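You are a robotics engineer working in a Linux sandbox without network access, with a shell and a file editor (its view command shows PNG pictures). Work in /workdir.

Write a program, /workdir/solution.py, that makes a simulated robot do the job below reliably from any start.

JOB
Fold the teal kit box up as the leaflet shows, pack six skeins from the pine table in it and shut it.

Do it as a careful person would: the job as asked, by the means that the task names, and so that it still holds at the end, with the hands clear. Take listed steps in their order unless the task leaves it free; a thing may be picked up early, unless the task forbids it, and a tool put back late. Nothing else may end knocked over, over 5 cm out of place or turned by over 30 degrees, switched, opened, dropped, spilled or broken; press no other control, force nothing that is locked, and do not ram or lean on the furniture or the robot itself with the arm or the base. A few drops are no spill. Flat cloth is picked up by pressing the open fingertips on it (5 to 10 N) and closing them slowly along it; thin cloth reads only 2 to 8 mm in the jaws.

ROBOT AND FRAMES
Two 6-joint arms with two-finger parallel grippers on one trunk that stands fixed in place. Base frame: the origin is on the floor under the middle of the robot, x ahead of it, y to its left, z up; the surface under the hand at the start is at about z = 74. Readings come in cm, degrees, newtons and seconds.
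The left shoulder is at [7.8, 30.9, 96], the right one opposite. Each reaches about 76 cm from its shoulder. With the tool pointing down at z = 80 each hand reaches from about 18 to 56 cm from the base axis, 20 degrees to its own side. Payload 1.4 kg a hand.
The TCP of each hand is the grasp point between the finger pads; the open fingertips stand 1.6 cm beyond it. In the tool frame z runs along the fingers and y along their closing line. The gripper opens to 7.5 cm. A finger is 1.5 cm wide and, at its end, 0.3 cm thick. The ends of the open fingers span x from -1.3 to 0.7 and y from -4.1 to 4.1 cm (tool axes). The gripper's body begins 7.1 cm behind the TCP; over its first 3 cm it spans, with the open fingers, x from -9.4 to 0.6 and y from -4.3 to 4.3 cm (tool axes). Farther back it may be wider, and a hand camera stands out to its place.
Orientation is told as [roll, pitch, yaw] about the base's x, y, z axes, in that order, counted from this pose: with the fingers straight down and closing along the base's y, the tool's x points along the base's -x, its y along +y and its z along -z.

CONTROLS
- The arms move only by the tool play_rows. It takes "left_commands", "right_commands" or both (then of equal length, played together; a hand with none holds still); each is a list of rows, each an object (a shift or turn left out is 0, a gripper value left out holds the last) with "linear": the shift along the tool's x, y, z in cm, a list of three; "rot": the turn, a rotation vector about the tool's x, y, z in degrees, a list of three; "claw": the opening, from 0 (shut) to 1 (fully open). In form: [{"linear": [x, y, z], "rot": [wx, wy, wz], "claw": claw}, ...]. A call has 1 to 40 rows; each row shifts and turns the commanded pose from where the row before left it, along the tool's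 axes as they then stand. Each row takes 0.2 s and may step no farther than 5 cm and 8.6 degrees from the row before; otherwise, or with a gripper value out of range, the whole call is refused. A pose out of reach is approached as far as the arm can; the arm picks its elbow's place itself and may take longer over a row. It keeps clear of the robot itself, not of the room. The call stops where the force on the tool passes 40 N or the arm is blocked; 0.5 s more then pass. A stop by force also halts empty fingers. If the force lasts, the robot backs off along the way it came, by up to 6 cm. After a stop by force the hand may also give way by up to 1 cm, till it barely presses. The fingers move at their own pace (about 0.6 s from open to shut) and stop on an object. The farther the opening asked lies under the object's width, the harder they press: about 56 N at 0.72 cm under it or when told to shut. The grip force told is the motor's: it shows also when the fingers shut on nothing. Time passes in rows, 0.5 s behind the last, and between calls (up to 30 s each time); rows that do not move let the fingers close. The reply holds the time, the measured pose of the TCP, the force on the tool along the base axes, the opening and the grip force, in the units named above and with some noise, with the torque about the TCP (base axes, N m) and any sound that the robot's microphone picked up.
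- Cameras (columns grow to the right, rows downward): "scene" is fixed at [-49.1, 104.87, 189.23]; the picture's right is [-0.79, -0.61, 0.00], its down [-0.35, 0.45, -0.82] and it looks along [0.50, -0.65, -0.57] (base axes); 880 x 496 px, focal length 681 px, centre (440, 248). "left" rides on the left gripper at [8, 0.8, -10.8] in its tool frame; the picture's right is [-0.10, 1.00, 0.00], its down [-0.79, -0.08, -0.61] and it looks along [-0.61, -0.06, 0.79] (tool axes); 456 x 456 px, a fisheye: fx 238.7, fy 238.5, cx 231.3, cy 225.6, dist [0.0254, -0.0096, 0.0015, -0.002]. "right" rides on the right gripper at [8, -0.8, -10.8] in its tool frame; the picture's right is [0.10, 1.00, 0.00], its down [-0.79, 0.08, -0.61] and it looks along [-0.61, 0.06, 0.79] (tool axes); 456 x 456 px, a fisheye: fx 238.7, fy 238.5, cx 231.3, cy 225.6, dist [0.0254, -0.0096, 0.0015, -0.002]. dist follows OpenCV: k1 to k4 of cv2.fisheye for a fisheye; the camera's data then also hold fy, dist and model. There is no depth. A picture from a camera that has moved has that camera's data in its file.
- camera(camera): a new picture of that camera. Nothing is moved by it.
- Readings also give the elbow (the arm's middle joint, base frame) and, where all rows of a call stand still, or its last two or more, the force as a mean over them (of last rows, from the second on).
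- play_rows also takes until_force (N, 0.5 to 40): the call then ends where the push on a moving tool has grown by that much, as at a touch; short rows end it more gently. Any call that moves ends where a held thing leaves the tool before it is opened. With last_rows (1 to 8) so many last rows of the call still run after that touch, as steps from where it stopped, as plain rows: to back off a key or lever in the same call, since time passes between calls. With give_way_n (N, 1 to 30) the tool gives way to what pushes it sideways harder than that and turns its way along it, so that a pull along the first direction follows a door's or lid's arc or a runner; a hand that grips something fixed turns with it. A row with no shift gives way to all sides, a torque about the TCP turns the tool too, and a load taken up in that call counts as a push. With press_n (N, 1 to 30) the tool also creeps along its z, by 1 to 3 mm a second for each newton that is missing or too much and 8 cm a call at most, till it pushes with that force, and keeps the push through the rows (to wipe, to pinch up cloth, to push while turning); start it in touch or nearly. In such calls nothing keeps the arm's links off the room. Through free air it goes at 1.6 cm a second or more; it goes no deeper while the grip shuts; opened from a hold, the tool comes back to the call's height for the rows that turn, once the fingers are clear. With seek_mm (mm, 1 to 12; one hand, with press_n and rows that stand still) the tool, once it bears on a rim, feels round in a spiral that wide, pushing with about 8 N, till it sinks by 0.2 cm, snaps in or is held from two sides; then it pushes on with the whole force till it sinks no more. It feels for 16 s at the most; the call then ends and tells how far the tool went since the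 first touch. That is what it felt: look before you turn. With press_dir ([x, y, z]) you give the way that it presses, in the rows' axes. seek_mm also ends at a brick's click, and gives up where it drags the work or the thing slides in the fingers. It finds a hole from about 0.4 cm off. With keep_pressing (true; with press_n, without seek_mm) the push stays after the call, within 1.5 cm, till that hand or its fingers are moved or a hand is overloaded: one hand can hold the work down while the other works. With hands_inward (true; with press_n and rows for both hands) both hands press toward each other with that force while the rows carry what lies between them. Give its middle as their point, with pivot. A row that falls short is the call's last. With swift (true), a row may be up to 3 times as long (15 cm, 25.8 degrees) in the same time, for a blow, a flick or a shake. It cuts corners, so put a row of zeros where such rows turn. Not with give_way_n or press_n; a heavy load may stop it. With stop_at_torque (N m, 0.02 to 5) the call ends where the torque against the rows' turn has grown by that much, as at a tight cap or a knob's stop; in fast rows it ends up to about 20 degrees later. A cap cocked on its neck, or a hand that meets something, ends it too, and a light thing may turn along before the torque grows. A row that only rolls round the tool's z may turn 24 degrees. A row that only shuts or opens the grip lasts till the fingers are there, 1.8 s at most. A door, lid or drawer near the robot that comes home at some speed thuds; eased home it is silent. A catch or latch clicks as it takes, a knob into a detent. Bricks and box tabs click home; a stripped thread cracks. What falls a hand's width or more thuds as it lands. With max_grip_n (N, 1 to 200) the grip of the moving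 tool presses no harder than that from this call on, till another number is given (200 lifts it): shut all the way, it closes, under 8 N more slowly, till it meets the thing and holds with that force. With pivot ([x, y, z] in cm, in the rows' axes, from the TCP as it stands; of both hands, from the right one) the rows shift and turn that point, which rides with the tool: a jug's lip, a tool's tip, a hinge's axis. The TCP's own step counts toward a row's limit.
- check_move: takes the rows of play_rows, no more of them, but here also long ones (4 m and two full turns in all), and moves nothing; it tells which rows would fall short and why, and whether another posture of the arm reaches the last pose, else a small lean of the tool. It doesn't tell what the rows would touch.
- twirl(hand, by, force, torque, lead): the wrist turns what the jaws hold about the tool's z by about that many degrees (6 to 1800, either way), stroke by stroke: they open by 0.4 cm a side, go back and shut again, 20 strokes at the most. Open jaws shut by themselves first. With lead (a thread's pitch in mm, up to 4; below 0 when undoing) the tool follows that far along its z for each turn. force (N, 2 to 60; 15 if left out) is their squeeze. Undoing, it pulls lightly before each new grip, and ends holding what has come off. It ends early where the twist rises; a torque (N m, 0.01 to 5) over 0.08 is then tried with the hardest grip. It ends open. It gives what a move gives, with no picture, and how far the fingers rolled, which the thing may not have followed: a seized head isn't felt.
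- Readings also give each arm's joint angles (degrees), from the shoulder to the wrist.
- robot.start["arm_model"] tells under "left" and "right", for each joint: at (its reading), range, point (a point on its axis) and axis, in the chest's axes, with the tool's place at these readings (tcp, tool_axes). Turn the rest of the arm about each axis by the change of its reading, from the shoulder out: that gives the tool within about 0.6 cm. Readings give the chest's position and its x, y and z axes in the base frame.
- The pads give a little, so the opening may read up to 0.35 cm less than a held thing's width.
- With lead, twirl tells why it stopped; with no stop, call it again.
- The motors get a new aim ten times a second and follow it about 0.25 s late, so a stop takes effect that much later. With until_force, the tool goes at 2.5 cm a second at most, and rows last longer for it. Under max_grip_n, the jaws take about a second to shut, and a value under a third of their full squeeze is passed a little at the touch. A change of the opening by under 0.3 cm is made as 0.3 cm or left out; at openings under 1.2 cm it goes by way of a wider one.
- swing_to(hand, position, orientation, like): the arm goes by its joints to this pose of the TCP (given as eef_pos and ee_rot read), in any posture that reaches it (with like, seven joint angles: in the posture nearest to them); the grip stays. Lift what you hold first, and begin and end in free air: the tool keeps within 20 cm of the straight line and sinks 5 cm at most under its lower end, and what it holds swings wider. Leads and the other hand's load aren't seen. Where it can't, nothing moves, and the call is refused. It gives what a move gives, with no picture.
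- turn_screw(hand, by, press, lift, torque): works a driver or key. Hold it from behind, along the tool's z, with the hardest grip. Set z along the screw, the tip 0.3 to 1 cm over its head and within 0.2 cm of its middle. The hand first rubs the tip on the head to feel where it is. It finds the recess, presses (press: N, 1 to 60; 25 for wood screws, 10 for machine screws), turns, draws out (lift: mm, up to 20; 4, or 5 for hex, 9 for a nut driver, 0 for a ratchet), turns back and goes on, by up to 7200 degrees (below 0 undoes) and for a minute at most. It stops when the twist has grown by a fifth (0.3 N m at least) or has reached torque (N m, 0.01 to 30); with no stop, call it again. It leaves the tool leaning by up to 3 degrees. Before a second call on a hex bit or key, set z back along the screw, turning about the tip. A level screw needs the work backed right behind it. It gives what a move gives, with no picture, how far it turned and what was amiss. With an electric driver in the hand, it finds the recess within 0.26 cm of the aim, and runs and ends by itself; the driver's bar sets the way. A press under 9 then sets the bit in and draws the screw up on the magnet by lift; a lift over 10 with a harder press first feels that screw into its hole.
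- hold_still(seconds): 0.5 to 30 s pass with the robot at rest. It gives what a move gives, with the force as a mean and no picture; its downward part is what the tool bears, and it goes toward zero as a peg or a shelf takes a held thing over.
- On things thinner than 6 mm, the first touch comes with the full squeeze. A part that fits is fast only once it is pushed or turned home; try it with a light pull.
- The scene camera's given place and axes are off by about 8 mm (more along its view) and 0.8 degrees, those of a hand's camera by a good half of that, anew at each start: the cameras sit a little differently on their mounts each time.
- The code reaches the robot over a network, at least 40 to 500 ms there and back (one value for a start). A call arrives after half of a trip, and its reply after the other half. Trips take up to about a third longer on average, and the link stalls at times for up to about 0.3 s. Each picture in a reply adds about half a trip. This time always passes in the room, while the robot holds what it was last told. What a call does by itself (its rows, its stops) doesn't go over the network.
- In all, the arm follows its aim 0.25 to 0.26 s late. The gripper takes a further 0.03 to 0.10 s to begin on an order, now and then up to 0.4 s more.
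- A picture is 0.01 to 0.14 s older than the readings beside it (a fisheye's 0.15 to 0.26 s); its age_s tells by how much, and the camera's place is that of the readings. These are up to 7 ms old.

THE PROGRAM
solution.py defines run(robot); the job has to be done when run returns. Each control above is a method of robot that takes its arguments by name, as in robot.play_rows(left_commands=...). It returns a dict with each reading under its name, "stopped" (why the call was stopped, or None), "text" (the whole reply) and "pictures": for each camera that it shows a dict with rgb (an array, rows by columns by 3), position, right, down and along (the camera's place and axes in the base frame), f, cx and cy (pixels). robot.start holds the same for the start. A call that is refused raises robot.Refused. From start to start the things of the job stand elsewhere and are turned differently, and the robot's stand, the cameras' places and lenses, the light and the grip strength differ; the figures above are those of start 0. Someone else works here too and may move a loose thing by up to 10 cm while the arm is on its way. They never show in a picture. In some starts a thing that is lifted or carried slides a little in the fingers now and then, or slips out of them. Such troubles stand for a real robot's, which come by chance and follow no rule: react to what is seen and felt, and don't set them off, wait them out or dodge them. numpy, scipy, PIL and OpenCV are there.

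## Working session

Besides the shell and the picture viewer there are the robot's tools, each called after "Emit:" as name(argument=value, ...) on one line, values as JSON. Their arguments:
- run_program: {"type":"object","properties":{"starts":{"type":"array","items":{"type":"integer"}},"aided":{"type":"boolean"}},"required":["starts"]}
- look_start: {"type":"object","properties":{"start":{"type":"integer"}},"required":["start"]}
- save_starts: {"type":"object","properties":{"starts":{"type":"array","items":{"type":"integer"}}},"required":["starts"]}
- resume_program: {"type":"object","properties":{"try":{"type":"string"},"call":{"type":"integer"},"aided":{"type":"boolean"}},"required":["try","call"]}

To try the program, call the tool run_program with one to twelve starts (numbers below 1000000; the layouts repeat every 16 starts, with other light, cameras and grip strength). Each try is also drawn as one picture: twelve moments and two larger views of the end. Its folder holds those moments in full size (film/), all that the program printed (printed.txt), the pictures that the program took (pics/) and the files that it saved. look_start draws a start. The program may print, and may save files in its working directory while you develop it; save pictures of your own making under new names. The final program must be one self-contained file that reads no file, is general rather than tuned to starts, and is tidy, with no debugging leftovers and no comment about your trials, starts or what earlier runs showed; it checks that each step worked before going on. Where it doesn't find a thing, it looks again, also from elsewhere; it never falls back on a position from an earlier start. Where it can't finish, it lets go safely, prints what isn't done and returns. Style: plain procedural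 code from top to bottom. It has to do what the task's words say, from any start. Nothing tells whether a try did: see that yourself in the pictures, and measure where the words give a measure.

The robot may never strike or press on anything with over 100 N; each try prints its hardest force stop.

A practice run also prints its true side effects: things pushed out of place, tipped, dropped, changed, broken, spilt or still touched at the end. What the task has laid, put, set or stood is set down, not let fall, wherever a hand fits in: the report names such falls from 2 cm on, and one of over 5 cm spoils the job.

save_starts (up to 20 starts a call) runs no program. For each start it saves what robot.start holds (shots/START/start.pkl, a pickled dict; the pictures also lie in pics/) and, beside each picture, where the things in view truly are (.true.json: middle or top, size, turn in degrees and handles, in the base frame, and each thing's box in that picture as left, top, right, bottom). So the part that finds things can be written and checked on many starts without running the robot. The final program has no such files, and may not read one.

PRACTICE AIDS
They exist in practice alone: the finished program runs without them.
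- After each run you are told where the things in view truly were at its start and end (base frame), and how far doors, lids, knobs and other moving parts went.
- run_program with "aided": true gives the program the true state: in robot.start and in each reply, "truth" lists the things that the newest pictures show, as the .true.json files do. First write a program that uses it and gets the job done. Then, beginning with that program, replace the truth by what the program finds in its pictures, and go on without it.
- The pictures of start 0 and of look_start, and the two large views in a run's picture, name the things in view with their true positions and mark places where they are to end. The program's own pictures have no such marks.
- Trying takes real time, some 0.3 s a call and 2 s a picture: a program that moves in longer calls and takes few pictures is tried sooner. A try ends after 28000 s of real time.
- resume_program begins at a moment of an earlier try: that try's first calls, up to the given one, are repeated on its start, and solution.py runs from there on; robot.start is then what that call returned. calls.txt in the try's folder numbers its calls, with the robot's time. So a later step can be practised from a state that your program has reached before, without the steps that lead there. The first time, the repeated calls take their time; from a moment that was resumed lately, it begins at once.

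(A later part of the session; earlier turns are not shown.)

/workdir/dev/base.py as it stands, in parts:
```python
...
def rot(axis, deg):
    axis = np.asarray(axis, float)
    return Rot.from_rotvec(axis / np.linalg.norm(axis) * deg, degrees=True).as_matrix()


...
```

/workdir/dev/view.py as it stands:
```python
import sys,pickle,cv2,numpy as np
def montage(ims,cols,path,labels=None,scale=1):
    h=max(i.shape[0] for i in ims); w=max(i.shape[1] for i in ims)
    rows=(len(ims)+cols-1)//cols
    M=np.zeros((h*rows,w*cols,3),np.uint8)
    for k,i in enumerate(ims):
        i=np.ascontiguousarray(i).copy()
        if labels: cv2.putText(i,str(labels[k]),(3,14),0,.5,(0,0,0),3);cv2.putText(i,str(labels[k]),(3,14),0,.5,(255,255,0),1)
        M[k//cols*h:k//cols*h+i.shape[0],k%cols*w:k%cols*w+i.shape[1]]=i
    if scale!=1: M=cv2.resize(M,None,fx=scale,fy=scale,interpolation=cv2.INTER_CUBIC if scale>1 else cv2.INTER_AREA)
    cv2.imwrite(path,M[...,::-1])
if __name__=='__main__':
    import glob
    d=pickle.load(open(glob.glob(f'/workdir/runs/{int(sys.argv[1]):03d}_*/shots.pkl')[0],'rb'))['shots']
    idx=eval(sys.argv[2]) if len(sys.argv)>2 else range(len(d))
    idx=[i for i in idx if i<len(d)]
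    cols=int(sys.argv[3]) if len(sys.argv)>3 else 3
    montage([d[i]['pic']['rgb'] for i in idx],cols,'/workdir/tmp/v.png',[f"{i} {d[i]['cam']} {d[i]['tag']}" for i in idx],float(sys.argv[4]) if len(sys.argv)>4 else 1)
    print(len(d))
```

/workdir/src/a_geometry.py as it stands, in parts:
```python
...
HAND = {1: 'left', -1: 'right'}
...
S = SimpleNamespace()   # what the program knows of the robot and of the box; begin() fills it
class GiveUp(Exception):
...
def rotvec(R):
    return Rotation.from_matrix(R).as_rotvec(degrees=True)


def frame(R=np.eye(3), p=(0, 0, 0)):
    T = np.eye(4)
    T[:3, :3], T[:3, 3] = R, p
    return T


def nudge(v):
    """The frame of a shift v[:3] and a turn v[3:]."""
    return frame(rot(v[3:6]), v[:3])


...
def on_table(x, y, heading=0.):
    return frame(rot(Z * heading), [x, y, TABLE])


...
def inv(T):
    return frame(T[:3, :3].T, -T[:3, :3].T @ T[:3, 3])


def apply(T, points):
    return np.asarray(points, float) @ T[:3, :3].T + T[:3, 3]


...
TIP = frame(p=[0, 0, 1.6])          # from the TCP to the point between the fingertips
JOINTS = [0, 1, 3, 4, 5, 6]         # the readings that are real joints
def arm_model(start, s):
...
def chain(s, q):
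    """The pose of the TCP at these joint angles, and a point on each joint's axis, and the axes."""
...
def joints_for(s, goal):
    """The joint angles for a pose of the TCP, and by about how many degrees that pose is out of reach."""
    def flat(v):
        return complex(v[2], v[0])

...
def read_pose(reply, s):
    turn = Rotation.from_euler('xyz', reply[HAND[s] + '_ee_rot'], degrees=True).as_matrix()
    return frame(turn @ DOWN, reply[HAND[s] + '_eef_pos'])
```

View /workdir/tmp/v.png

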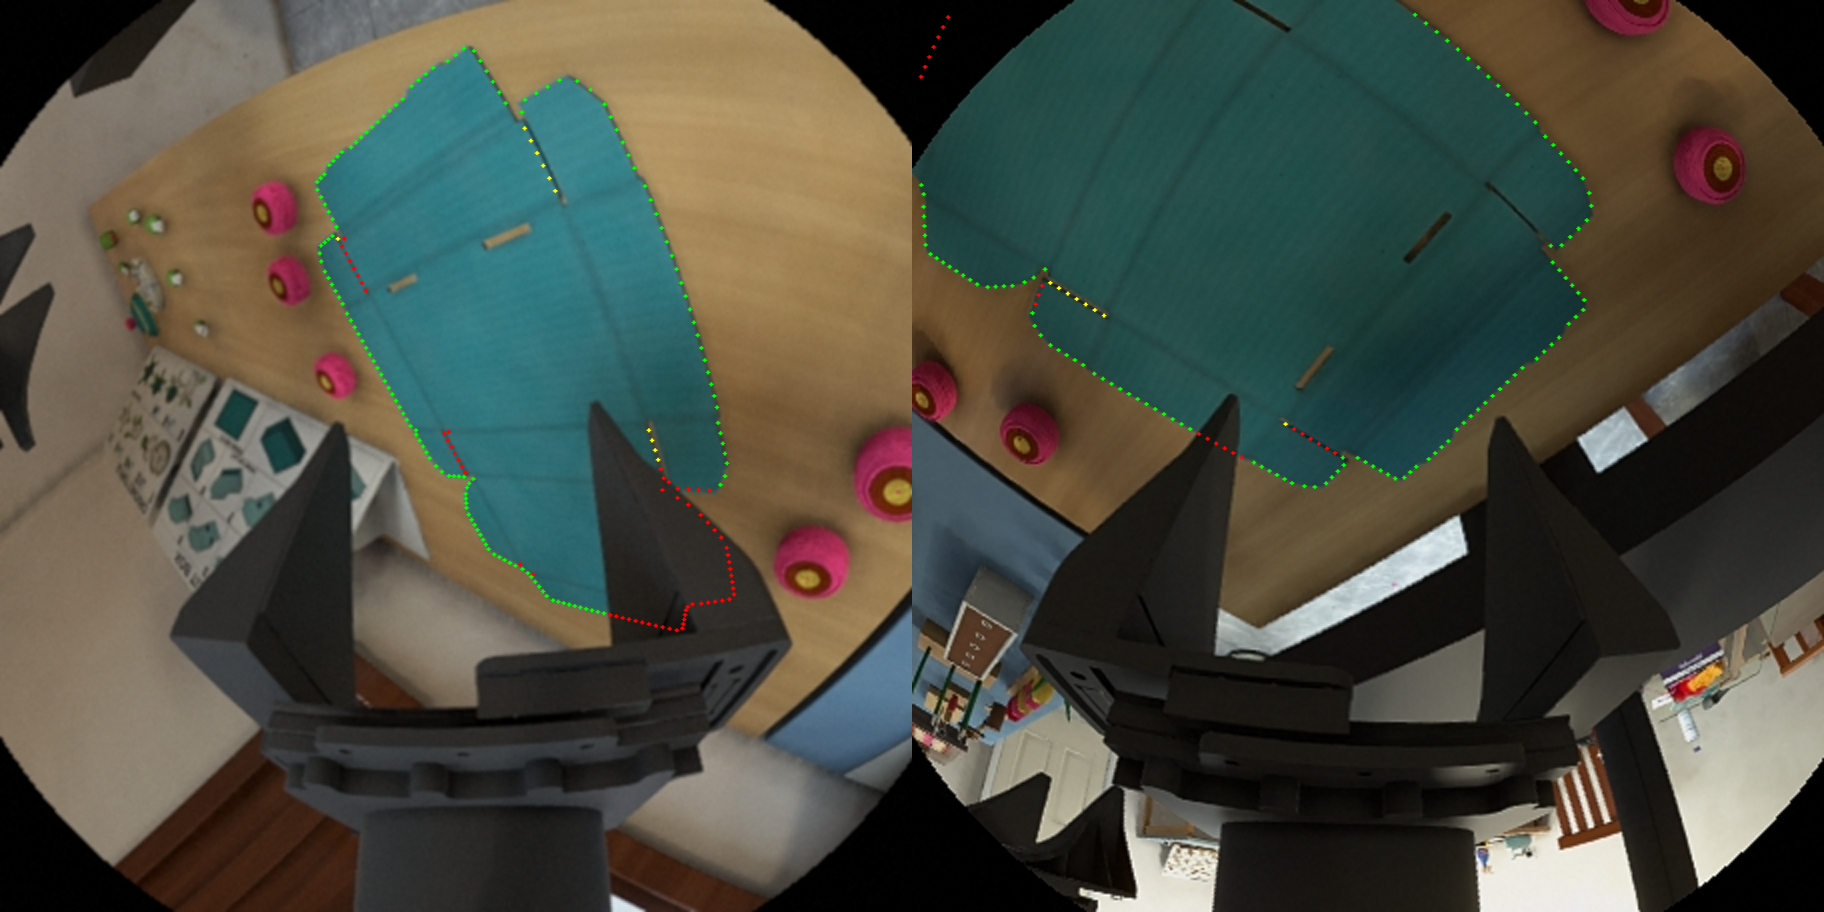

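```bash
cd /workdir; cat dev/tips.py; cat > src/t_cal.py <<'E'
import pickle,sys,time
exec(''.join(open(f'/workdir/src/{f}').read() for f in ('a_geometry.py','b_card.py','c_vision.py')))
np.set_printoptions(linewidth=200,suppress=True)
D=pickle.load(open('/workdir/tmp/flat.pkl','rb'))
def setup(k):
    st=pickle.load(open(f'/workdir/shots/{k}/start.pkl','rb'))
    S.arm={s:arm_model(st,s) for s in HAND}; S.straight={}
    for s in HAND: S.straight[s]=chain(s,np.array([0,0,90,0,90,0.]))
    return st
def grav(s,q):
    T,p,a=chain(s,q)
    ms=[(1.4,(p[1]+p[2])/2,1),(1.0,(p[2]+p[3])/2,2),(.45,p[4],3),(.4,p[5],4),(.6,apply(T,[-4.4,0,-10]),5)]
    return np.array([sum(np.cross(c-p[j],[0,0,-9.81*m])@a[j]/100 for m,c,k in ms if k>=j) for j in range(6)])
def data(k,s):
    out=[]
    for i in (range(14) if s>0 else range(14,28)):
        f,v,sh=D[k,i]; r=sh['r']
        x,y,z,a,_=D[k,0][2]['tbox']; B=on_table(x,y,a)
        T=read_pose(r,s); q=np.array(r[HAND[s]+'_joint angles'])[JOINTS]
        out.append(SimpleNamespace(T=T,q=q,qi=joints_for(s,T)[0],mount=inv(T)@v.pose,cam=B@f.camera,f=f,v=v,B=B,qc=joints_for(s,sh['cmd'][HAND[s]])[0],slack=sh['slack'],g=grav(s,q)))
    return out
if __name__=='__main__':
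  for k in (0,2,5,10,13,14):
    st=setup(k)
    for s in HAND:
        d=data(k,s)
        print(k,s,'ik-q',np.mean([o.qi-o.q for o in d],0).round(2),np.std([o.qi-o.q for o in d],0).round(2),'mount',d[0].mount[:3,3].round(2),np.std([o.mount[:3,3] for o in d],0).round(3))
        qm=np.mean([o.q for o in d],0)
        for mode in (0,1,2,4,7):
            def res(x):
                r=[]
                for o in d:
                    dq=x[:6]+(x[12:18]*o.g if mode&1 else 0)+(x[18:24]*o.slack/np.array([.2,.65,.45,.3,.33,.3]) if mode&2 else 0)+(x[24:30]*(o.q-qm)/50 if mode&4 else 0)
                    T=o.T@inv(chain(s,o.qi)[0])@chain(s,o.qi+dq)[0]@nudge(x[6:12])
                    E=inv(T)@o.cam@inv(o.mount)
                    r.append(np.r_[(inv(T)@o.cam@inv(o.mount)@TIP)[:3,3]-TIP[:3,3],rotvec(E[:3,:3])*.25])
                return np.r_[np.concatenate(r),x[:6]*.03,x[6:9]*.15,x[9:12]*.15,x[12:]*.05]
            o=least_squares(res,np.zeros(30)); r=o.fun[:6*len(d)].reshape(-1,6)
            print('  ',mode,'rms',r.std(0).round(2),[x.tolist() for x in o.x.round(2).reshape(-1,6) if np.any(x)])
E
python3 src/t_cal.py
```

```text
exec(open('base.py').read())
from view import montage
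d=pickle.load(open('../runs/003_start7/shots.pkl','rb'))['shots']
cal={'left':([0.45, -0.07, 0.09],[0.47, -0.7, -0.66]),'right':([-0.16, 0.04, -0.05],[-0.44, -0.12, -0.23])}
ims=[]
for i in (3,15,27):
    s=d[i];h=s['cam'];pic=s['pic']
    M0=inv(read_pose(s['r'],h))@cam_frame(pic)
    M=frame(from_rotvec(cal[h][0]),cal[h][1])@M0
    print(M0.round(4).tolist(),s['r'][h+'_opening'])
    k=6;x0,y0=140,185
    im=np.clip(255*(cv2.resize(pic['rgb'][y0:y0+90,x0:x0+190],None,fx=k,fy=k,interpolation=cv2.INTER_CUBIC)/255.)**.6,0,255).astype(np.uint8)
    w=s['r'][h+'_opening']/2
    for MM,c in ((M0,(255,0,0)),(M,(0,255,0))):
        for sg in (-1,1):
            P=np.array([[.7,sg*w,-3],[.7,sg*w,1.6],[.7,sg*(w+.3),1.6],[-.6,sg*(w+.3),1.6],[-.6,sg*w,1.6],[.7,sg*w,1.6]])
            uv=(project(pic,apply(inv(MM),P))-[x0,y0]+.5)*k
            cv2.polylines(im,[np.int32(uv)],False,c,1)
    ims.append(im)
montage(ims,1,'../tmp/v.png')
0 1 ik-q [ 0.    0.01 -0.03  0.02 -0.   -0.01] [0.03 0.05 0.09 0.07 0.05 0.04] mount [  8.     0.74 -10.74] [0.042 0.041 0.016]
   0 rms [0.29 0.27 0.15 0.13 0.14 0.09] [[0.9, -1.53, 2.54, -3.83, 0.08, -0.12], [0.28, -0.0, 0.17, -0.43, -0.23, 0.0]]
   1 rms [0.24 0.19 0.16 0.12 0.12 0.07] [[0.88, -4.42, 1.02, -3.76, -0.19, -0.06], [0.23, 0.04, 0.53, -0.19, -0.02, -0.0], [0.0, 0.2, 0.42, -0.54, 4.51, -0.0]]
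   2 rms [0.19 0.19 0.14 0.13 0.14 0.05] [[1.02, -2.16, 3.87, -4.85, 0.22, 0.07], [0.15, 0.07, 0.11, -0.22, -0.08, -0.01], [-0.09, -0.15, -0.39, 0.21, -0.38, -0.1]]
   4 rms [0.17 0.14 0.13 0.1  0.11 0.08] [[1.04, -2.55, 3.65, -4.62, 0.35, 0.15], [0.35, 0.06, 0.41, -0.04, 0.14, -0.01], [1.04, -0.14, -1.32, -0.11, -1.39, -0.33]]
   7 rms [0.14 0.12 0.09 0.1  0.13 0.07] [[1.05, 0.59, 4.27, -5.05, 0.31, 0.14], [0.28, 0.09, 0.37, -0.13, 0.17, -0.01], [0.0, -0.32, -0.06, 0.6, -0.67, -0.0], [-0.12, -0.15, -0.09, 0.06, -0.03, -0.16], [1.13, 1.61, -1.25, 0.22, -1.49, -0.1]]
0 -1 ik-q [-0.02  0.03 -0.09  0.06 -0.02 -0.01] [0.04 0.05 0.09 0.06 0.03 0.04] mount [  7.93  -0.72 -10.79] [0.031 0.033 0.024]
   0 rms [0.06 0.07 0.1  0.06 0.06 0.04] [[0.87, 0.4, -0.05, -1.13, 0.7, -5.04], [0.68, -0.11, -0.93, 0.28, -0.11, -0.19]]
   1 rms [0.06 0.07 0.1  0.06 0.06 0.04] [[0.86, 0.23, -0.14, -1.14, 0.68, -5.05], [0.68, -0.11, -0.88, 0.27, -0.1, -0.19], [-0.0, 0.01, 0.01, 0.19, 0.14, -0.0]]
   2 rms [0.03 0.06 0.07 0.06 0.06 0.02] [[0.88, 0.37, 0.03, -1.11, 0.65, -5.07], [0.62, -0.13, -0.92, 0.34, -0.12, -0.19], [-0.11, -0.07, 0.01, -0.01, -0.01, -0.03]]
   4 rms [0.05 0.07 0.09 0.06 0.06 0.02] [[0.85, 0.47, -0.18, -1.03, 0.66, -5.06], [0.68, -0.1, -0.92, 0.31, -0.12, -0.19], [-0.17, 0.28, 0.29, 0.14, -0.06, -0.12]]
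   7 rms [0.03 0.06 0.05 0.06 0.06 0.02] [[0.86, -0.93, 0.26, -1.4, 0.59, -5.08], [0.62, -0.15, -0.88, 0.36, -0.06, -0.19], [0.0, 0.12, -0.04, 0.68, -0.06, 0.0], [-0.11, -0.09, 0.03, -0.03, -0.0, -0.02], [-0.01, 0.02, 0.42, 0.79, -0.09, -0.01]]
2 1 ik-q [ 0.02 -0.06  0.19 -0.13 -0.    0.02] [0.04 0.06 0.1  0.07 0.04 0.04] mount [  7.94   0.7  -10.76] [0.059 0.038 0.025]
   0 rms [0.21 0.18 0.16 0.13 0.12 0.09] [[0.84, -1.44, 2.83, -4.11, 0.28, 1.08], [0.4, -0.46, -0.47, -0.27, -0.34, -0.01]]
   1 rms [0.18 0.16 0.16 0.1  0.1  0.09] [[0.8, -3.92, 1.91, -4.1, 0.05, 1.08], [0.37, -0.44, -0.16, -0.12, -0.17, -0.01], [0.0, 0.18, 0.25, -0.0, 3.22, -0.0]]
   2 rms [0.17 0.16 0.14 0.11 0.1  0.06] [[0.91, -1.83, 3.62, -4.65, 0.35, 1.19], [0.3, -0.42, -0.47, -0.17, -0.25, -0.02], [-0.11, -0.15, -0.29, 0.03, -0.27, -0.2]]
   4 rms [0.14 0.14 0.15 0.09 0.09 0.09] [[0.87, -2.21, 3.34, -4.3, 0.42, 1.18], [0.46, -0.44, -0.16, -0.02, -0.09, -0.01], [0.66, 0.14, -0.98, -0.62, -1.12, -0.33]]
   7 rms [0.13 0.11 0.12 0.09 0.1  0.07] [[0.88, 0.22, 2.75, -4.5, 0.3, 1.19], [0.37, -0.4, -0.18, -0.1, -0.05, -0.02], [-0.0, -0.25, 0.18, 0.04, 0.46, -0.0], [-0.13, -0.16, -0.06, -0.02, -0.03, -0.25], [0.77, 1.58, -1.03, -0.5, -0.8, -0.02]]
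2 -1 ik-q [ 0.01  0.02 -0.01  0.   -0.01 -0.01] [0.04 0.05 0.08 0.08 0.04 0.04] mount [  8.03  -0.74 -10.81] [0.03  0.047 0.017]
   0 rms [0.15 0.13 0.16 0.09 0.11 0.07] [[0.02, -0.61, 1.67, -1.79, 0.34, 2.93], [0.11, 0.77, -0.09, 0.02, -0.23, 0.06]]
   1 rms [0.14 0.12 0.15 0.08 0.1  0.06] [[-0.04, -1.83, 1.94, -1.79, 0.19, 2.87], [0.1, 0.77, 0.18, -0.02, -0.16, 0.06], [0.0, 0.09, -0.07, 0.8, 1.51, 0.0]]
   2 rms [0.09 0.11 0.13 0.08 0.12 0.03] [[0.07, -0.87, 2.32, -2.23, 0.35, 3.0], [-0.0, 0.74, -0.12, -0.01, -0.16, 0.06], [-0.15, -0.17, -0.22, -0.0, -0.11, -0.2]]
   4 rms [0.13 0.11 0.15 0.08 0.1  0.04] [[0.0, -0.97, 1.88, -1.78, 0.42, 2.92], [0.08, 0.78, 0.06, -0.1, -0.17, 0.06], [-0.21, -0.19, -0.78, -0.82, -0.66, -0.24]]
   7 rms [0.09 0.09 0.11 0.08 0.12 0.03] [[0.01, -0.56, 3.29, -2.19, 0.28, 2.92], [-0.02, 0.74, 0.04, -0.01, -0.15, 0.06], [-0.0, -0.05, -0.2, 0.49, 0.47, 0.0], [-0.14, -0.19, -0.13, 0.04, -0.12, -0.22], [-0.18, 0.36, -0.59, -0.5, -0.16, 0.06]]
5 1 ik-q [-0.01  0.    0.04 -0.04  0.01  0.01] [0.03 0.06 0.1  0.09 0.03 0.05] mount [  7.98   0.71 -10.73] [0.055 0.056 0.031]
   0 rms [0.23 0.21 0.16 0.11 0.08 0.05] [[-1.9, 1.77, -1.86, 2.42, -1.69, 0.68], [0.15, -0.08, 0.03, 0.32, 0.42, -0.02]]
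   1 rms [0.22 0.16 0.16 0.11 0.08 0.04] [[-1.93, 3.01, -2.49, 2.42, -1.62, 0.6], [0.17, -0.09, 0.04, 0.22, 0.34, -0.02], [0.0, -0.1, 0.04, 0.82, -1.66, -0.0]]
   2 rms [0.17 0.17 0.13 0.12 0.07 0.04] [[-1.93, 1.87, -2.1, 2.82, -1.79, 0.52], [0.05, -0.06, 0.1, 0.19, 0.34, -0.02], [-0.23, -0.06, 0.09, -0.21, 0.1, 0.07]]
   4 rms [0.17 0.15 0.15 0.08 0.07 0.06] [[-2.0, 2.08, -2.21, 2.85, -1.73, 0.48], [0.03, -0.12, -0.03, 0.2, 0.17, -0.01], [-1.34, -0.76, -0.33, -0.99, 0.13, 0.07]]
   7 rms [0.15 0.13 0.1  0.09 0.07 0.07] [[-1.98, 1.11, -2.61, 3.02, -1.82, 0.42], [-0.08, -0.08, 0.01, 0.18, 0.17, -0.01], [-0.0, 0.08, 0.13, -0.53, 0.63, -0.0], [-0.19, -0.06, 0.07, -0.07, -0.15, 0.07], [-1.14, -1.1, -0.64, -1.27, 0.69, 0.13]]
5 -1 ik-q [-0.01  0.08 -0.09  0.04 -0.01 -0.02] [0.03 0.06 0.08 0.07 0.02 0.06] mount [  8.02  -0.77 -10.86] [0.042 0.056 0.031]
   0 rms [0.21 0.24 0.15 0.09 0.07 0.08] [[-0.47, 1.95, -2.51, 2.68, 1.79, 0.22], [0.21, 0.74, -0.81, -0.45, 0.03, -0.05]]
   1 rms [0.19 0.18 0.13 0.1  0.08 0.05] [[-0.51, 3.91, -2.98, 2.74, 1.85, 0.13], [0.24, 0.76, -0.79, -0.31, -0.09, -0.05], [0.0, -0.16, -0.03, 1.06, -1.62, 0.0]]
   2 rms [0.15 0.16 0.08 0.11 0.06 0.04] [[-0.52, 2.14, -2.97, 3.28, 1.61, 0.03], [0.11, 0.72, -0.69, -0.23, -0.06, -0.05], [-0.23, -0.13, 0.16, -0.21, 0.09, 0.04]]
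   4 rms [0.14 0.15 0.12 0.08 0.07 0.06] [[-0.6, 2.5, -3.27, 3.37, 1.67, 0.01], [0.11, 0.79, -0.87, -0.22, -0.27, -0.06], [-1.35, -0.46, 0.43, -0.55, 0.23, 0.0]]
   7 rms [0.1  0.11 0.07 0.1  0.06 0.06] [[-0.59, 0.84, -3.82, 3.06, 1.49, -0.05], [-0.01, 0.73, -0.81, -0.15, -0.2, -0.06], [0.0, 0.14, 0.18, 0.48, 0.7, 0.0], [-0.2, -0.12, 0.06, -0.1, -0.19, 0.04], [-1.17, -0.72, 0.51, 0.15, 0.92, 0.13]]
10 1 ik-q [ 0.01 -0.04  0.05 -0.04  0.01  0.02] [0.04 0.06 0.06 0.06 0.05 0.04] mount [  8.03   0.83 -10.73] [0.052 0.029 0.031]
   0 rms [0.14 0.2  0.11 0.12 0.07 0.04] [[0.5, 0.4, -0.32, 0.14, 2.48, 1.71], [0.26, -0.36, -0.03, -0.31, 0.09, -0.04]]
   1 rms [0.13 0.2  0.11 0.12 0.07 0.04] [[0.48, 0.37, -0.07, 0.19, 2.43, 1.69], [0.26, -0.36, 0.05, -0.31, 0.08, -0.04], [-0.0, -0.0, -0.07, 0.28, 0.57, 0.0]]
   2 rms [0.12 0.14 0.07 0.12 0.08 0.04] [[0.52, 0.34, -0.08, 0.09, 2.41, 1.68], [0.13, -0.32, -0.04, -0.4, 0.04, -0.04], [-0.22, -0.09, 0.02, 0.06, -0.03, -0.1]]
   4 rms [0.14 0.19 0.1  0.12 0.07 0.04] [[0.48, 0.53, -0.4, 0.16, 2.44, 1.7], [0.23, -0.36, -0.08, -0.36, 0.05, -0.04], [-0.36, 0.29, 0.44, 0.41, -0.16, -0.12]]
   7 rms [0.11 0.14 0.06 0.1  0.08 0.04] [[0.5, -1.69, 0.94, -0.52, 2.29, 1.7], [0.12, -0.29, -0.01, -0.46, 0.1, -0.05], [-0.0, 0.2, -0.19, 1.45, 0.37, -0.0], [-0.23, -0.1, 0.03, 0.0, -0.01, -0.23], [-0.04, -0.15, 0.77, 1.61, 0.04, 0.25]]
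10 -1 ik-q [-0.02  0.05 -0.1   0.05 -0.02 -0.02] [0.04 0.05 0.07 0.07 0.04 0.03] mount [  7.92  -0.75 -10.82] [0.04  0.035 0.026]
   0 rms [0.14 0.11 0.12 0.06 0.06 0.05] [[-0.31, 0.29, 0.16, -0.25, -0.27, -2.57], [0.59, 0.25, 0.08, -0.03, 0.03, -0.12]]
   1 rms [0.13 0.1  0.11 0.06 0.06 0.04] [[-0.34, 0.96, -0.26, -0.16, -0.32, -2.64], [0.6, 0.25, 0.2, 0.02, 0.0, -0.12], [0.0, -0.06, 0.02, 0.65, 0.24, -0.0]]
   2 rms [0.11 0.09 0.09 0.06 0.05 0.03] [[-0.29, 0.19, 0.38, -0.27, -0.32, -2.62], [0.48, 0.2, 0.1, 0.03, 0.01, -0.12], [-0.19, -0.1, -0.02, -0.03, -0.05, -0.04]]
   4 rms [0.12 0.09 0.1  0.06 0.06 0.03] [[-0.34, 0.34, 0.01, -0.03, -0.25, -2.64], [0.54, 0.25, 0.11, -0.0, -0.06, -0.13], [-0.52, -0.66, -0.39, -0.6, -0.26, -0.1]]
   7 rms [0.09 0.08 0.08 0.05 0.05 0.03] [[-0.32, -0.39, 0.92, -0.25, -0.35, -2.67], [0.45, 0.21, 0.13, 0.04, -0.06, -0.12], [-0.0, 0.06, -0.12, 0.37, 0.53, -0.0], [-0.18, -0.07, -0.01, 0.02, -0.12, -0.05], [-0.36, -0.77, -0.34, -0.37, 0.22, 0.06]]
13 1 ik-q [ 0.   -0.1   0.19 -0.1  -0.01  0.01] [0.03 0.05 0.1  0.07 0.04 0.03] mount [  7.96   0.73 -10.73] [0.043 0.044 0.024]
   0 rms [0.23 0.19 0.15 0.08 0.08 0.08] [[-0.97, 0.61, 0.08, 0.53, 0.2, 1.35], [-0.12, -0.07, 0.24, -0.0, 0.42, -0.05]]
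   1 rms [0.21 0.16 0.16 0.09 0.08 0.06] [[-1.01, 1.76, 2.11, 0.62, 0.21, 1.25], [-0.09, -0.09, 0.28, -0.13, 0.31, -0.04], [0.0, -0.08, -0.52, 1.11, -1.01, 0.0]]
   2 rms [0.18 0.16 0.11 0.09 0.06 0.05] [[-0.99, 0.62, 0.02, 0.8, 0.08, 1.24], [-0.24, -0.04, 0.31, -0.14, 0.38, -0.05], [-0.23, -0.14, 0.01, -0.2, 0.03, -0.07]]
   4 rms [0.2  0.12 0.15 0.08 0.07 0.05] [[-1.08, 0.93, -0.45, 1.09, 0.12, 1.16], [-0.22, -0.11, 0.23, -0.15, 0.2, -0.04], [-1.14, -0.25, 0.15, -0.65, -0.03, -0.06]]
   7 rms [0.15 0.12 0.11 0.09 0.06 0.06] [[-1.06, 0.35, 1.44, 0.96, -0.02, 1.12], [-0.34, -0.06, 0.22, -0.2, 0.21, -0.04], [0.0, 0.04, -0.28, -0.12, 0.9, -0.0], [-0.2, -0.17, -0.11, -0.08, -0.19, -0.04], [-1.04, -0.38, 0.04, -0.72, 0.78, 0.12]]
13 -1 ik-q [ 0.02  0.    0.01 -0.01  0.    0.01] [0.03 0.07 0.09 0.07 0.05 0.05] mount [  7.98  -0.78 -10.84] [0.029 0.036 0.023]
   0 rms [0.16 0.17 0.15 0.09 0.04 0.05] [[-1.18, 1.89, -1.51, 1.6, -0.43, 0.91], [-0.1, 0.41, 0.61, -0.35, 0.12, 0.0]]
   1 rms [0.14 0.11 0.13 0.1  0.05 0.04] [[-1.21, 3.6, -2.83, 1.7, -0.4, 0.83], [-0.07, 0.42, 0.64, -0.23, 0.02, 0.0], [0.0, -0.14, 0.16, 0.76, -1.12, -0.0]]
   2 rms [0.13 0.12 0.12 0.09 0.03 0.04] [[-1.21, 2.0, -1.66, 1.86, -0.54, 0.79], [-0.19, 0.39, 0.64, -0.21, 0.06, 0.0], [-0.18, -0.09, 0.08, -0.1, 0.09, 0.01]]
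   4 rms [0.12 0.09 0.13 0.08 0.05 0.04] [[-1.24, 2.31, -1.85, 1.88, -0.47, 0.78], [-0.19, 0.44, 0.46, -0.21, -0.12, -0.0], [-1.11, -0.89, -0.13, -0.47, 0.18, -0.0]]
   7 rms [0.09 0.08 0.1  0.08 0.04 0.05] [[-1.23, 0.62, -1.25, 1.48, -0.6, 0.75], [-0.26, 0.4, 0.52, -0.15, -0.08, -0.0], [-0.0, 0.15, -0.08, 0.94, 0.53, 0.0], [-0.15, -0.05, 0.06, -0.06, -0.09, -0.01], [-0.9, -1.3, 0.05, 0.41, 0.61, 0.13]]
14 1 ik-q [ 0.04 -0.04  0.03 -0.04  0.02  0.03] [0.05 0.05 0.07 0.07 0.05 0.06] mount [  7.9    0.78 -10.75] [0.04  0.042 0.035]
   0 rms [0.14 0.13 0.1  0.07 0.06 0.05] [[-0.43, 0.24, 0.06, 0.02, -0.46, -2.5], [-0.09, -0.16, 0.5, 0.5, -0.23, 0.11]]
   1 rms [0.13 0.12 0.1  0.07 0.05 0.04] [[-0.49, 0.08, 0.23, 0.06, -0.55, -2.58], [-0.08, -0.16, 0.69, 0.48, -0.23, 0.12], [0.0, 0.01, -0.09, 0.91, 0.54, 0.0]]
   2 rms [0.1  0.14 0.06 0.07 0.05 0.04] [[-0.43, 0.12, 0.27, -0.01, -0.5, -2.54], [-0.17, -0.13, 0.55, 0.47, -0.22, 0.11], [-0.14, -0.12, -0.09, -0.11, -0.06, -0.05]]
   4 rms [0.13 0.1  0.11 0.07 0.04 0.05] [[-0.5, 0.18, -0.13, 0.36, -0.46, -2.61], [-0.14, -0.18, 0.62, 0.49, -0.3, 0.12], [-0.56, -0.21, -0.3, -0.75, -0.42, -0.09]]
   7 rms [0.1  0.11 0.06 0.07 0.05 0.05] [[-0.5, -0.53, 0.49, 0.05, -0.61, -2.64], [-0.23, -0.13, 0.63, 0.44, -0.26, 0.12], [0.0, 0.06, -0.05, 0.38, 0.8, 0.0], [-0.12, -0.14, -0.1, -0.04, -0.15, -0.03], [-0.53, -0.15, -0.02, -0.32, 0.24, 0.06]]
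14 -1 ik-q [-0.02 -0.06  0.05  0.02 -0.01 -0.04] [0.04 0.05 0.08 0.07 0.04 0.05] mount [  8.01  -0.83 -10.81] [0.043 0.035 0.024]
   0 rms [0.28 0.31 0.16 0.12 0.12 0.1 ] [[-1.78, 3.17, -3.6, 4.94, -0.72, -3.61], [0.13, 0.1, 0.65, -0.5, 0.27, -0.15]]
   1 rms [0.23 0.22 0.15 0.13 0.14 0.06] [[-1.84, 5.7, -1.67, 5.05, -0.6, -3.76], [0.18, 0.14, 0.6, -0.25, 0.08, -0.16], [-0.0, -0.19, -0.57, 1.49, -3.01, 0.0]]
   2 rms [0.21 0.23 0.11 0.14 0.1  0.08] [[-1.84, 3.45, -4.08, 5.5, -0.88, -3.83], [0.01, 0.07, 0.69, -0.25, 0.17, -0.16], [-0.27, -0.1, 0.18, -0.21, 0.25, 0.08]]
   4 rms [0.17 0.15 0.13 0.1  0.11 0.1 ] [[-1.96, 3.88, -4.44, 5.74, -0.86, -3.94], [-0.05, 0.16, 0.51, -0.18, -0.12, -0.17], [-2.03, -0.76, 0.17, -0.99, 0.49, 0.13]]
   7 rms [0.14 0.15 0.08 0.11 0.1  0.1 ] [[-1.94, 2.79, -2.56, 5.72, -1.02, -4.03], [-0.17, 0.11, 0.52, -0.13, -0.11, -0.17], [0.0, 0.09, -0.29, -0.2, 1.19, 0.0], [-0.21, -0.13, 0.03, -0.03, -0.14, 0.15], [-1.87, -1.21, -0.24, -1.28, 1.28, 0.15]]
```

```bash
cd /workdir; cat > src/t_cal2.py <<'E'
exec(open('/workdir/src/t_cal.py').read().split("if __name__")[0])
def jac(s,q):
    T,p,a=chain(s,q); return np.cross(a,T[:3,3]-p).T*np.pi/180,a.T
models={'A joints':lambda x,o:(o.Jp@x[:6],o.Jr@x[:6]),
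 'B rot joints, pos const':lambda x,o:(x[6:9],o.Jr@x[:6]),
 'C rot joints, pos joints2':lambda x,o:(o.Jp@x[6:12],o.Jr@x[:6]),
 'D rot base, pos const':lambda x,o:(x[6:9],x[:3]),
 'E joints + rot base':lambda x,o:(o.Jp@x[:6],o.Jr@x[:6]+x[6:9]),
 'F joints + rot base + slack':lambda x,o:(o.Jp@(x[:6]+x[9]*o.sl),o.Jr@(x[:6]+x[9]*o.sl)+x[6:9]),
 'G C + slack':lambda x,o:(o.Jp@(x[6:12]+x[12]*o.sl),o.Jr@(x[:6]+x[13]*o.sl)),
 'H scaled':lambda x,o:(o.Jp@(x[6]*x[:6]+x[12]*o.sl),o.Jr@(x[:6]+x[13]*o.sl)),
 'I joints+pos const+slack':lambda x,o:(o.Jp@(x[:6]+x[9]*o.sl)+x[6:9],o.Jr@(x[:6]+x[9]*o.sl)),
 }
R={n:[] for n in models}
for k in (0,2,5,10,13,14):
    st=setup(k)
    for s in HAND:
        d=data(k,s); M=d[0].mount
        for o in d: o.Jp,o.Jr=jac(s,o.qi); o.sl=o.slack/np.array([.2,.65,.45,.3,.33,.3])
        for n,m in models.items():
            def res(x):
                r=[]
                for o in d:
                    dp,dr=m(x[6:],o)
                    T=frame(rot(dr)@o.T[:3,:3],o.T[:3,3]+dp)@nudge(x[:6])
                    E=inv(T)@o.cam@inv(o.mount)
                    r.append(np.r_[E[:3,3],rotvec(E[:3,:3])*.25])
                return np.r_[np.concatenate(r),x[:6]*.1,x[6:]*.02]
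            o=least_squares(res,np.zeros(20)); r=o.fun[:6*len(d)].reshape(-1,6)
            R[n].append([np.sqrt((r[:,:3]**2).mean()),np.sqrt((r[:,3:]**2).mean())*4])
            if n[0] in 'FG': print(k,s,n[0],o.x.round(2).tolist())
for n in R: print(n); print('   ',np.array(R[n]).T.round(2))
E
python3 src/t_cal2.py
```

```text
0 1 F [0.14, 0.08, 0.08, -0.18, -0.02, 0.11, 0.58, 0.07, 0.21, -1.14, -1.22, -0.95, -0.41, -2.72, 0.99, -0.09, 0.0, 0.0, 0.0, 0.0]
0 1 G [0.15, 0.22, 0.07, 0.17, 0.29, 0.04, -0.31, -1.2, -1.2, -1.2, 0.25, -1.06, 0.41, 0.39, -0.27, -0.65, -1.72, 0.55, -0.07, -0.07]
0 -1 F [0.62, -0.09, -0.92, 0.24, -0.11, -0.21, 0.9, 0.29, 0.14, -1.23, 0.66, -5.63, -0.09, 0.13, -0.66, -0.07, 0.0, 0.0, 0.0, 0.0]
0 -1 G [0.66, -0.43, -0.9, 0.23, -0.16, -0.22, 0.23, -0.2, -0.2, -0.2, 0.7, -5.64, 0.87, 0.23, 0.23, -1.31, 0.57, -1.19, -0.08, -0.04]
2 1 F [0.27, -0.46, -0.51, -0.06, -0.2, -0.02, 0.66, -0.47, 1.42, -2.35, -0.54, -0.3, -0.32, -1.61, 1.44, -0.12, 0.0, 0.0, 0.0, 0.0]
2 1 G [0.29, -0.54, -0.54, 0.15, -0.0, 0.0, -0.67, -1.03, -1.03, -1.03, 0.28, -0.24, 0.53, -0.17, 0.98, -1.94, -0.93, -1.62, -0.1, -0.13]
2 -1 F [-0.01, 0.74, -0.05, -0.04, -0.16, 0.05, -0.07, -0.26, 1.15, -0.99, -0.06, 2.57, 0.15, -0.77, -0.38, -0.13, 0.0, 0.0, 0.0, 0.0]
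2 -1 G [0.0, 0.84, -0.06, -0.12, -0.07, 0.09, -0.43, -0.3, -0.3, -0.3, 0.31, 2.5, -0.09, -0.2, 1.06, -0.92, -0.12, 1.3, -0.12, -0.14]
5 1 F [0.11, 0.0, 0.17, 0.12, 0.31, -0.02, -1.9, 0.87, -0.66, 1.36, -1.59, 1.94, 0.48, 0.76, -1.35, -0.12, 0.0, 0.0, 0.0, 0.0]
5 1 G [0.09, -0.05, 0.21, 0.08, 0.17, -0.05, -0.65, 0.86, 0.86, 0.86, -1.67, 1.8, -1.82, 0.6, -0.27, 1.03, -1.37, 1.26, -0.17, -0.06]
5 -1 F [0.18, 0.74, -0.69, -0.31, -0.03, -0.31, -0.2, 0.7, -0.69, 0.98, 2.62, 0.77, -0.13, 1.74, 0.29, -0.15, 0.0, 0.0, 0.0, 0.0]
5 -1 G [0.16, 0.39, -0.63, -0.11, -0.28, 0.04, 0.02, 0.89, 0.89, 0.89, 1.63, 0.47, -0.11, 0.34, -0.21, 0.56, 2.89, 5.5, -0.19, -0.08]
10 1 F [0.17, -0.4, -0.0, -0.28, 0.18, 0.0, 0.7, 0.17, 0.05, -0.05, 3.01, 1.19, -0.51, 0.47, 0.67, -0.12, 0.0, 0.0, 0.0, 0.0]
10 1 G [0.15, -0.42, 0.02, -0.4, 0.14, -0.07, 0.01, 0.09, 0.09, 0.09, 2.28, 1.21, 0.77, -0.03, 0.34, -0.29, 3.19, 0.86, -0.16, -0.05]
10 -1 F [0.52, 0.19, 0.17, 0.05, 0.06, -0.11, -0.26, -0.09, 0.67, -0.58, -0.1, -1.99, 0.04, 0.27, 0.63, -0.12, 0.0, 0.0, 0.0, 0.0]
10 -1 G [0.52, -0.0, 0.18, 0.1, 0.02, -0.07, 0.35, 0.08, 0.08, 0.08, -0.3, -2.03, -0.23, -0.18, 0.8, -0.7, -0.03, 0.58, -0.13, -0.1]
13 1 F [-0.21, 0.01, 0.37, -0.17, 0.4, 0.03, -0.9, -0.17, 1.15, -0.3, 0.44, 2.37, 0.18, 0.66, -1.01, -0.16, 0.0, 0.0, 0.0, 0.0]
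13 1 G [-0.23, 0.01, 0.41, -0.24, 0.28, -0.09, 0.01, 0.47, 0.47, 0.47, 0.17, 2.19, -0.82, -0.43, 1.52, -0.63, 0.65, 2.4, -0.21, -0.1]
13 -1 F [-0.1, 0.39, 0.72, -0.26, -0.03, -0.03, -1.25, 1.13, -0.45, 0.62, -0.67, 0.99, -0.82, 0.64, 0.11, -0.1, 0.0, 0.0, 0.0, 0.0]
13 -1 G [-0.11, 0.31, 0.74, -0.3, -0.21, 0.03, -1.25, 0.82, 0.82, 0.82, -0.34, 0.75, -1.25, 0.92, -0.14, 0.33, -0.67, 2.07, -0.13, -0.07]
14 1 F [-0.17, -0.15, 0.59, 0.48, -0.17, 0.14, -0.3, -0.1, 0.52, -0.24, -0.06, -2.42, -0.31, 0.42, -0.03, -0.12, 0.0, 0.0, 0.0, 0.0]
14 1 G [-0.18, 0.05, 0.6, 0.41, -0.19, 0.11, -0.25, 0.1, 0.1, 0.1, -0.57, -2.34, -0.28, -0.16, 0.59, -0.27, -0.01, 0.07, -0.15, -0.07]
14 -1 F [0.13, 0.07, 0.86, -0.23, 0.14, -0.42, -1.58, 1.39, -1.18, 2.61, 0.03, -2.29, -0.43, 2.27, 1.13, -0.14, 0.0, 0.0, 0.0, 0.0]
14 -1 G [0.12, -0.4, 0.91, 0.04, -0.18, -0.16, -0.57, 1.73, 1.73, 1.73, -1.08, -2.55, -1.41, 0.95, -0.6, 2.08, 0.53, 3.94, -0.19, -0.08]
A joints
    [[0.25 0.08 0.19 0.15 0.2  0.2  0.16 0.12 0.19 0.16 0.13 0.26]
 [0.48 0.21 0.46 0.36 0.33 0.3  0.33 0.23 0.31 0.25 0.24 0.43]]
B rot joints, pos const
    [[0.21 0.1  0.18 0.14 0.2  0.22 0.21 0.11 0.18 0.16 0.12 0.26]
 [0.17 0.17 0.26 0.33 0.21 0.2  0.32 0.2  0.24 0.18 0.24 0.23]]
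C rot joints, pos joints2
    [[0.19 0.08 0.15 0.14 0.19 0.18 0.16 0.12 0.19 0.15 0.13 0.23]
 [0.17 0.17 0.26 0.33 0.21 0.2  0.32 0.2  0.24 0.18 0.24 0.23]]
D rot base, pos const
    [[0.21 0.1  0.18 0.14 0.2  0.22 0.21 0.11 0.18 0.16 0.12 0.26]
 [0.35 0.23 0.42 0.35 0.34 0.38 0.42 0.21 0.27 0.27 0.23 0.42]]
E joints + rot base
    [[0.2  0.08 0.16 0.14 0.19 0.19 0.16 0.12 0.19 0.15 0.13 0.23]
 [0.32 0.18 0.35 0.34 0.22 0.23 0.32 0.2  0.24 0.21 0.23 0.26]]
F joints + rot base + slack
    [[0.19 0.07 0.15 0.13 0.17 0.16 0.14 0.1  0.16 0.14 0.11 0.22]
 [0.27 0.17 0.27 0.27 0.24 0.25 0.33 0.16 0.24 0.21 0.22 0.29]]
G C + slack
    [[0.19 0.07 0.15 0.13 0.17 0.16 0.13 0.1  0.16 0.14 0.1  0.21]
 [0.14 0.16 0.2  0.27 0.2  0.17 0.31 0.15 0.2  0.15 0.22 0.2 ]]
H scaled
    [[0.22 0.07 0.16 0.13 0.18 0.18 0.14 0.1  0.17 0.14 0.11 0.22]
 [0.41 0.19 0.41 0.29 0.34 0.27 0.33 0.15 0.29 0.18 0.24 0.42]]
I joints+pos const+slack
    [[0.09 0.06 0.1  0.12 0.11 0.1  0.14 0.07 0.1  0.1  0.1  0.11]
 [0.16 0.17 0.2  0.29 0.22 0.19 0.34 0.16 0.23 0.18 0.24 0.23]]
```

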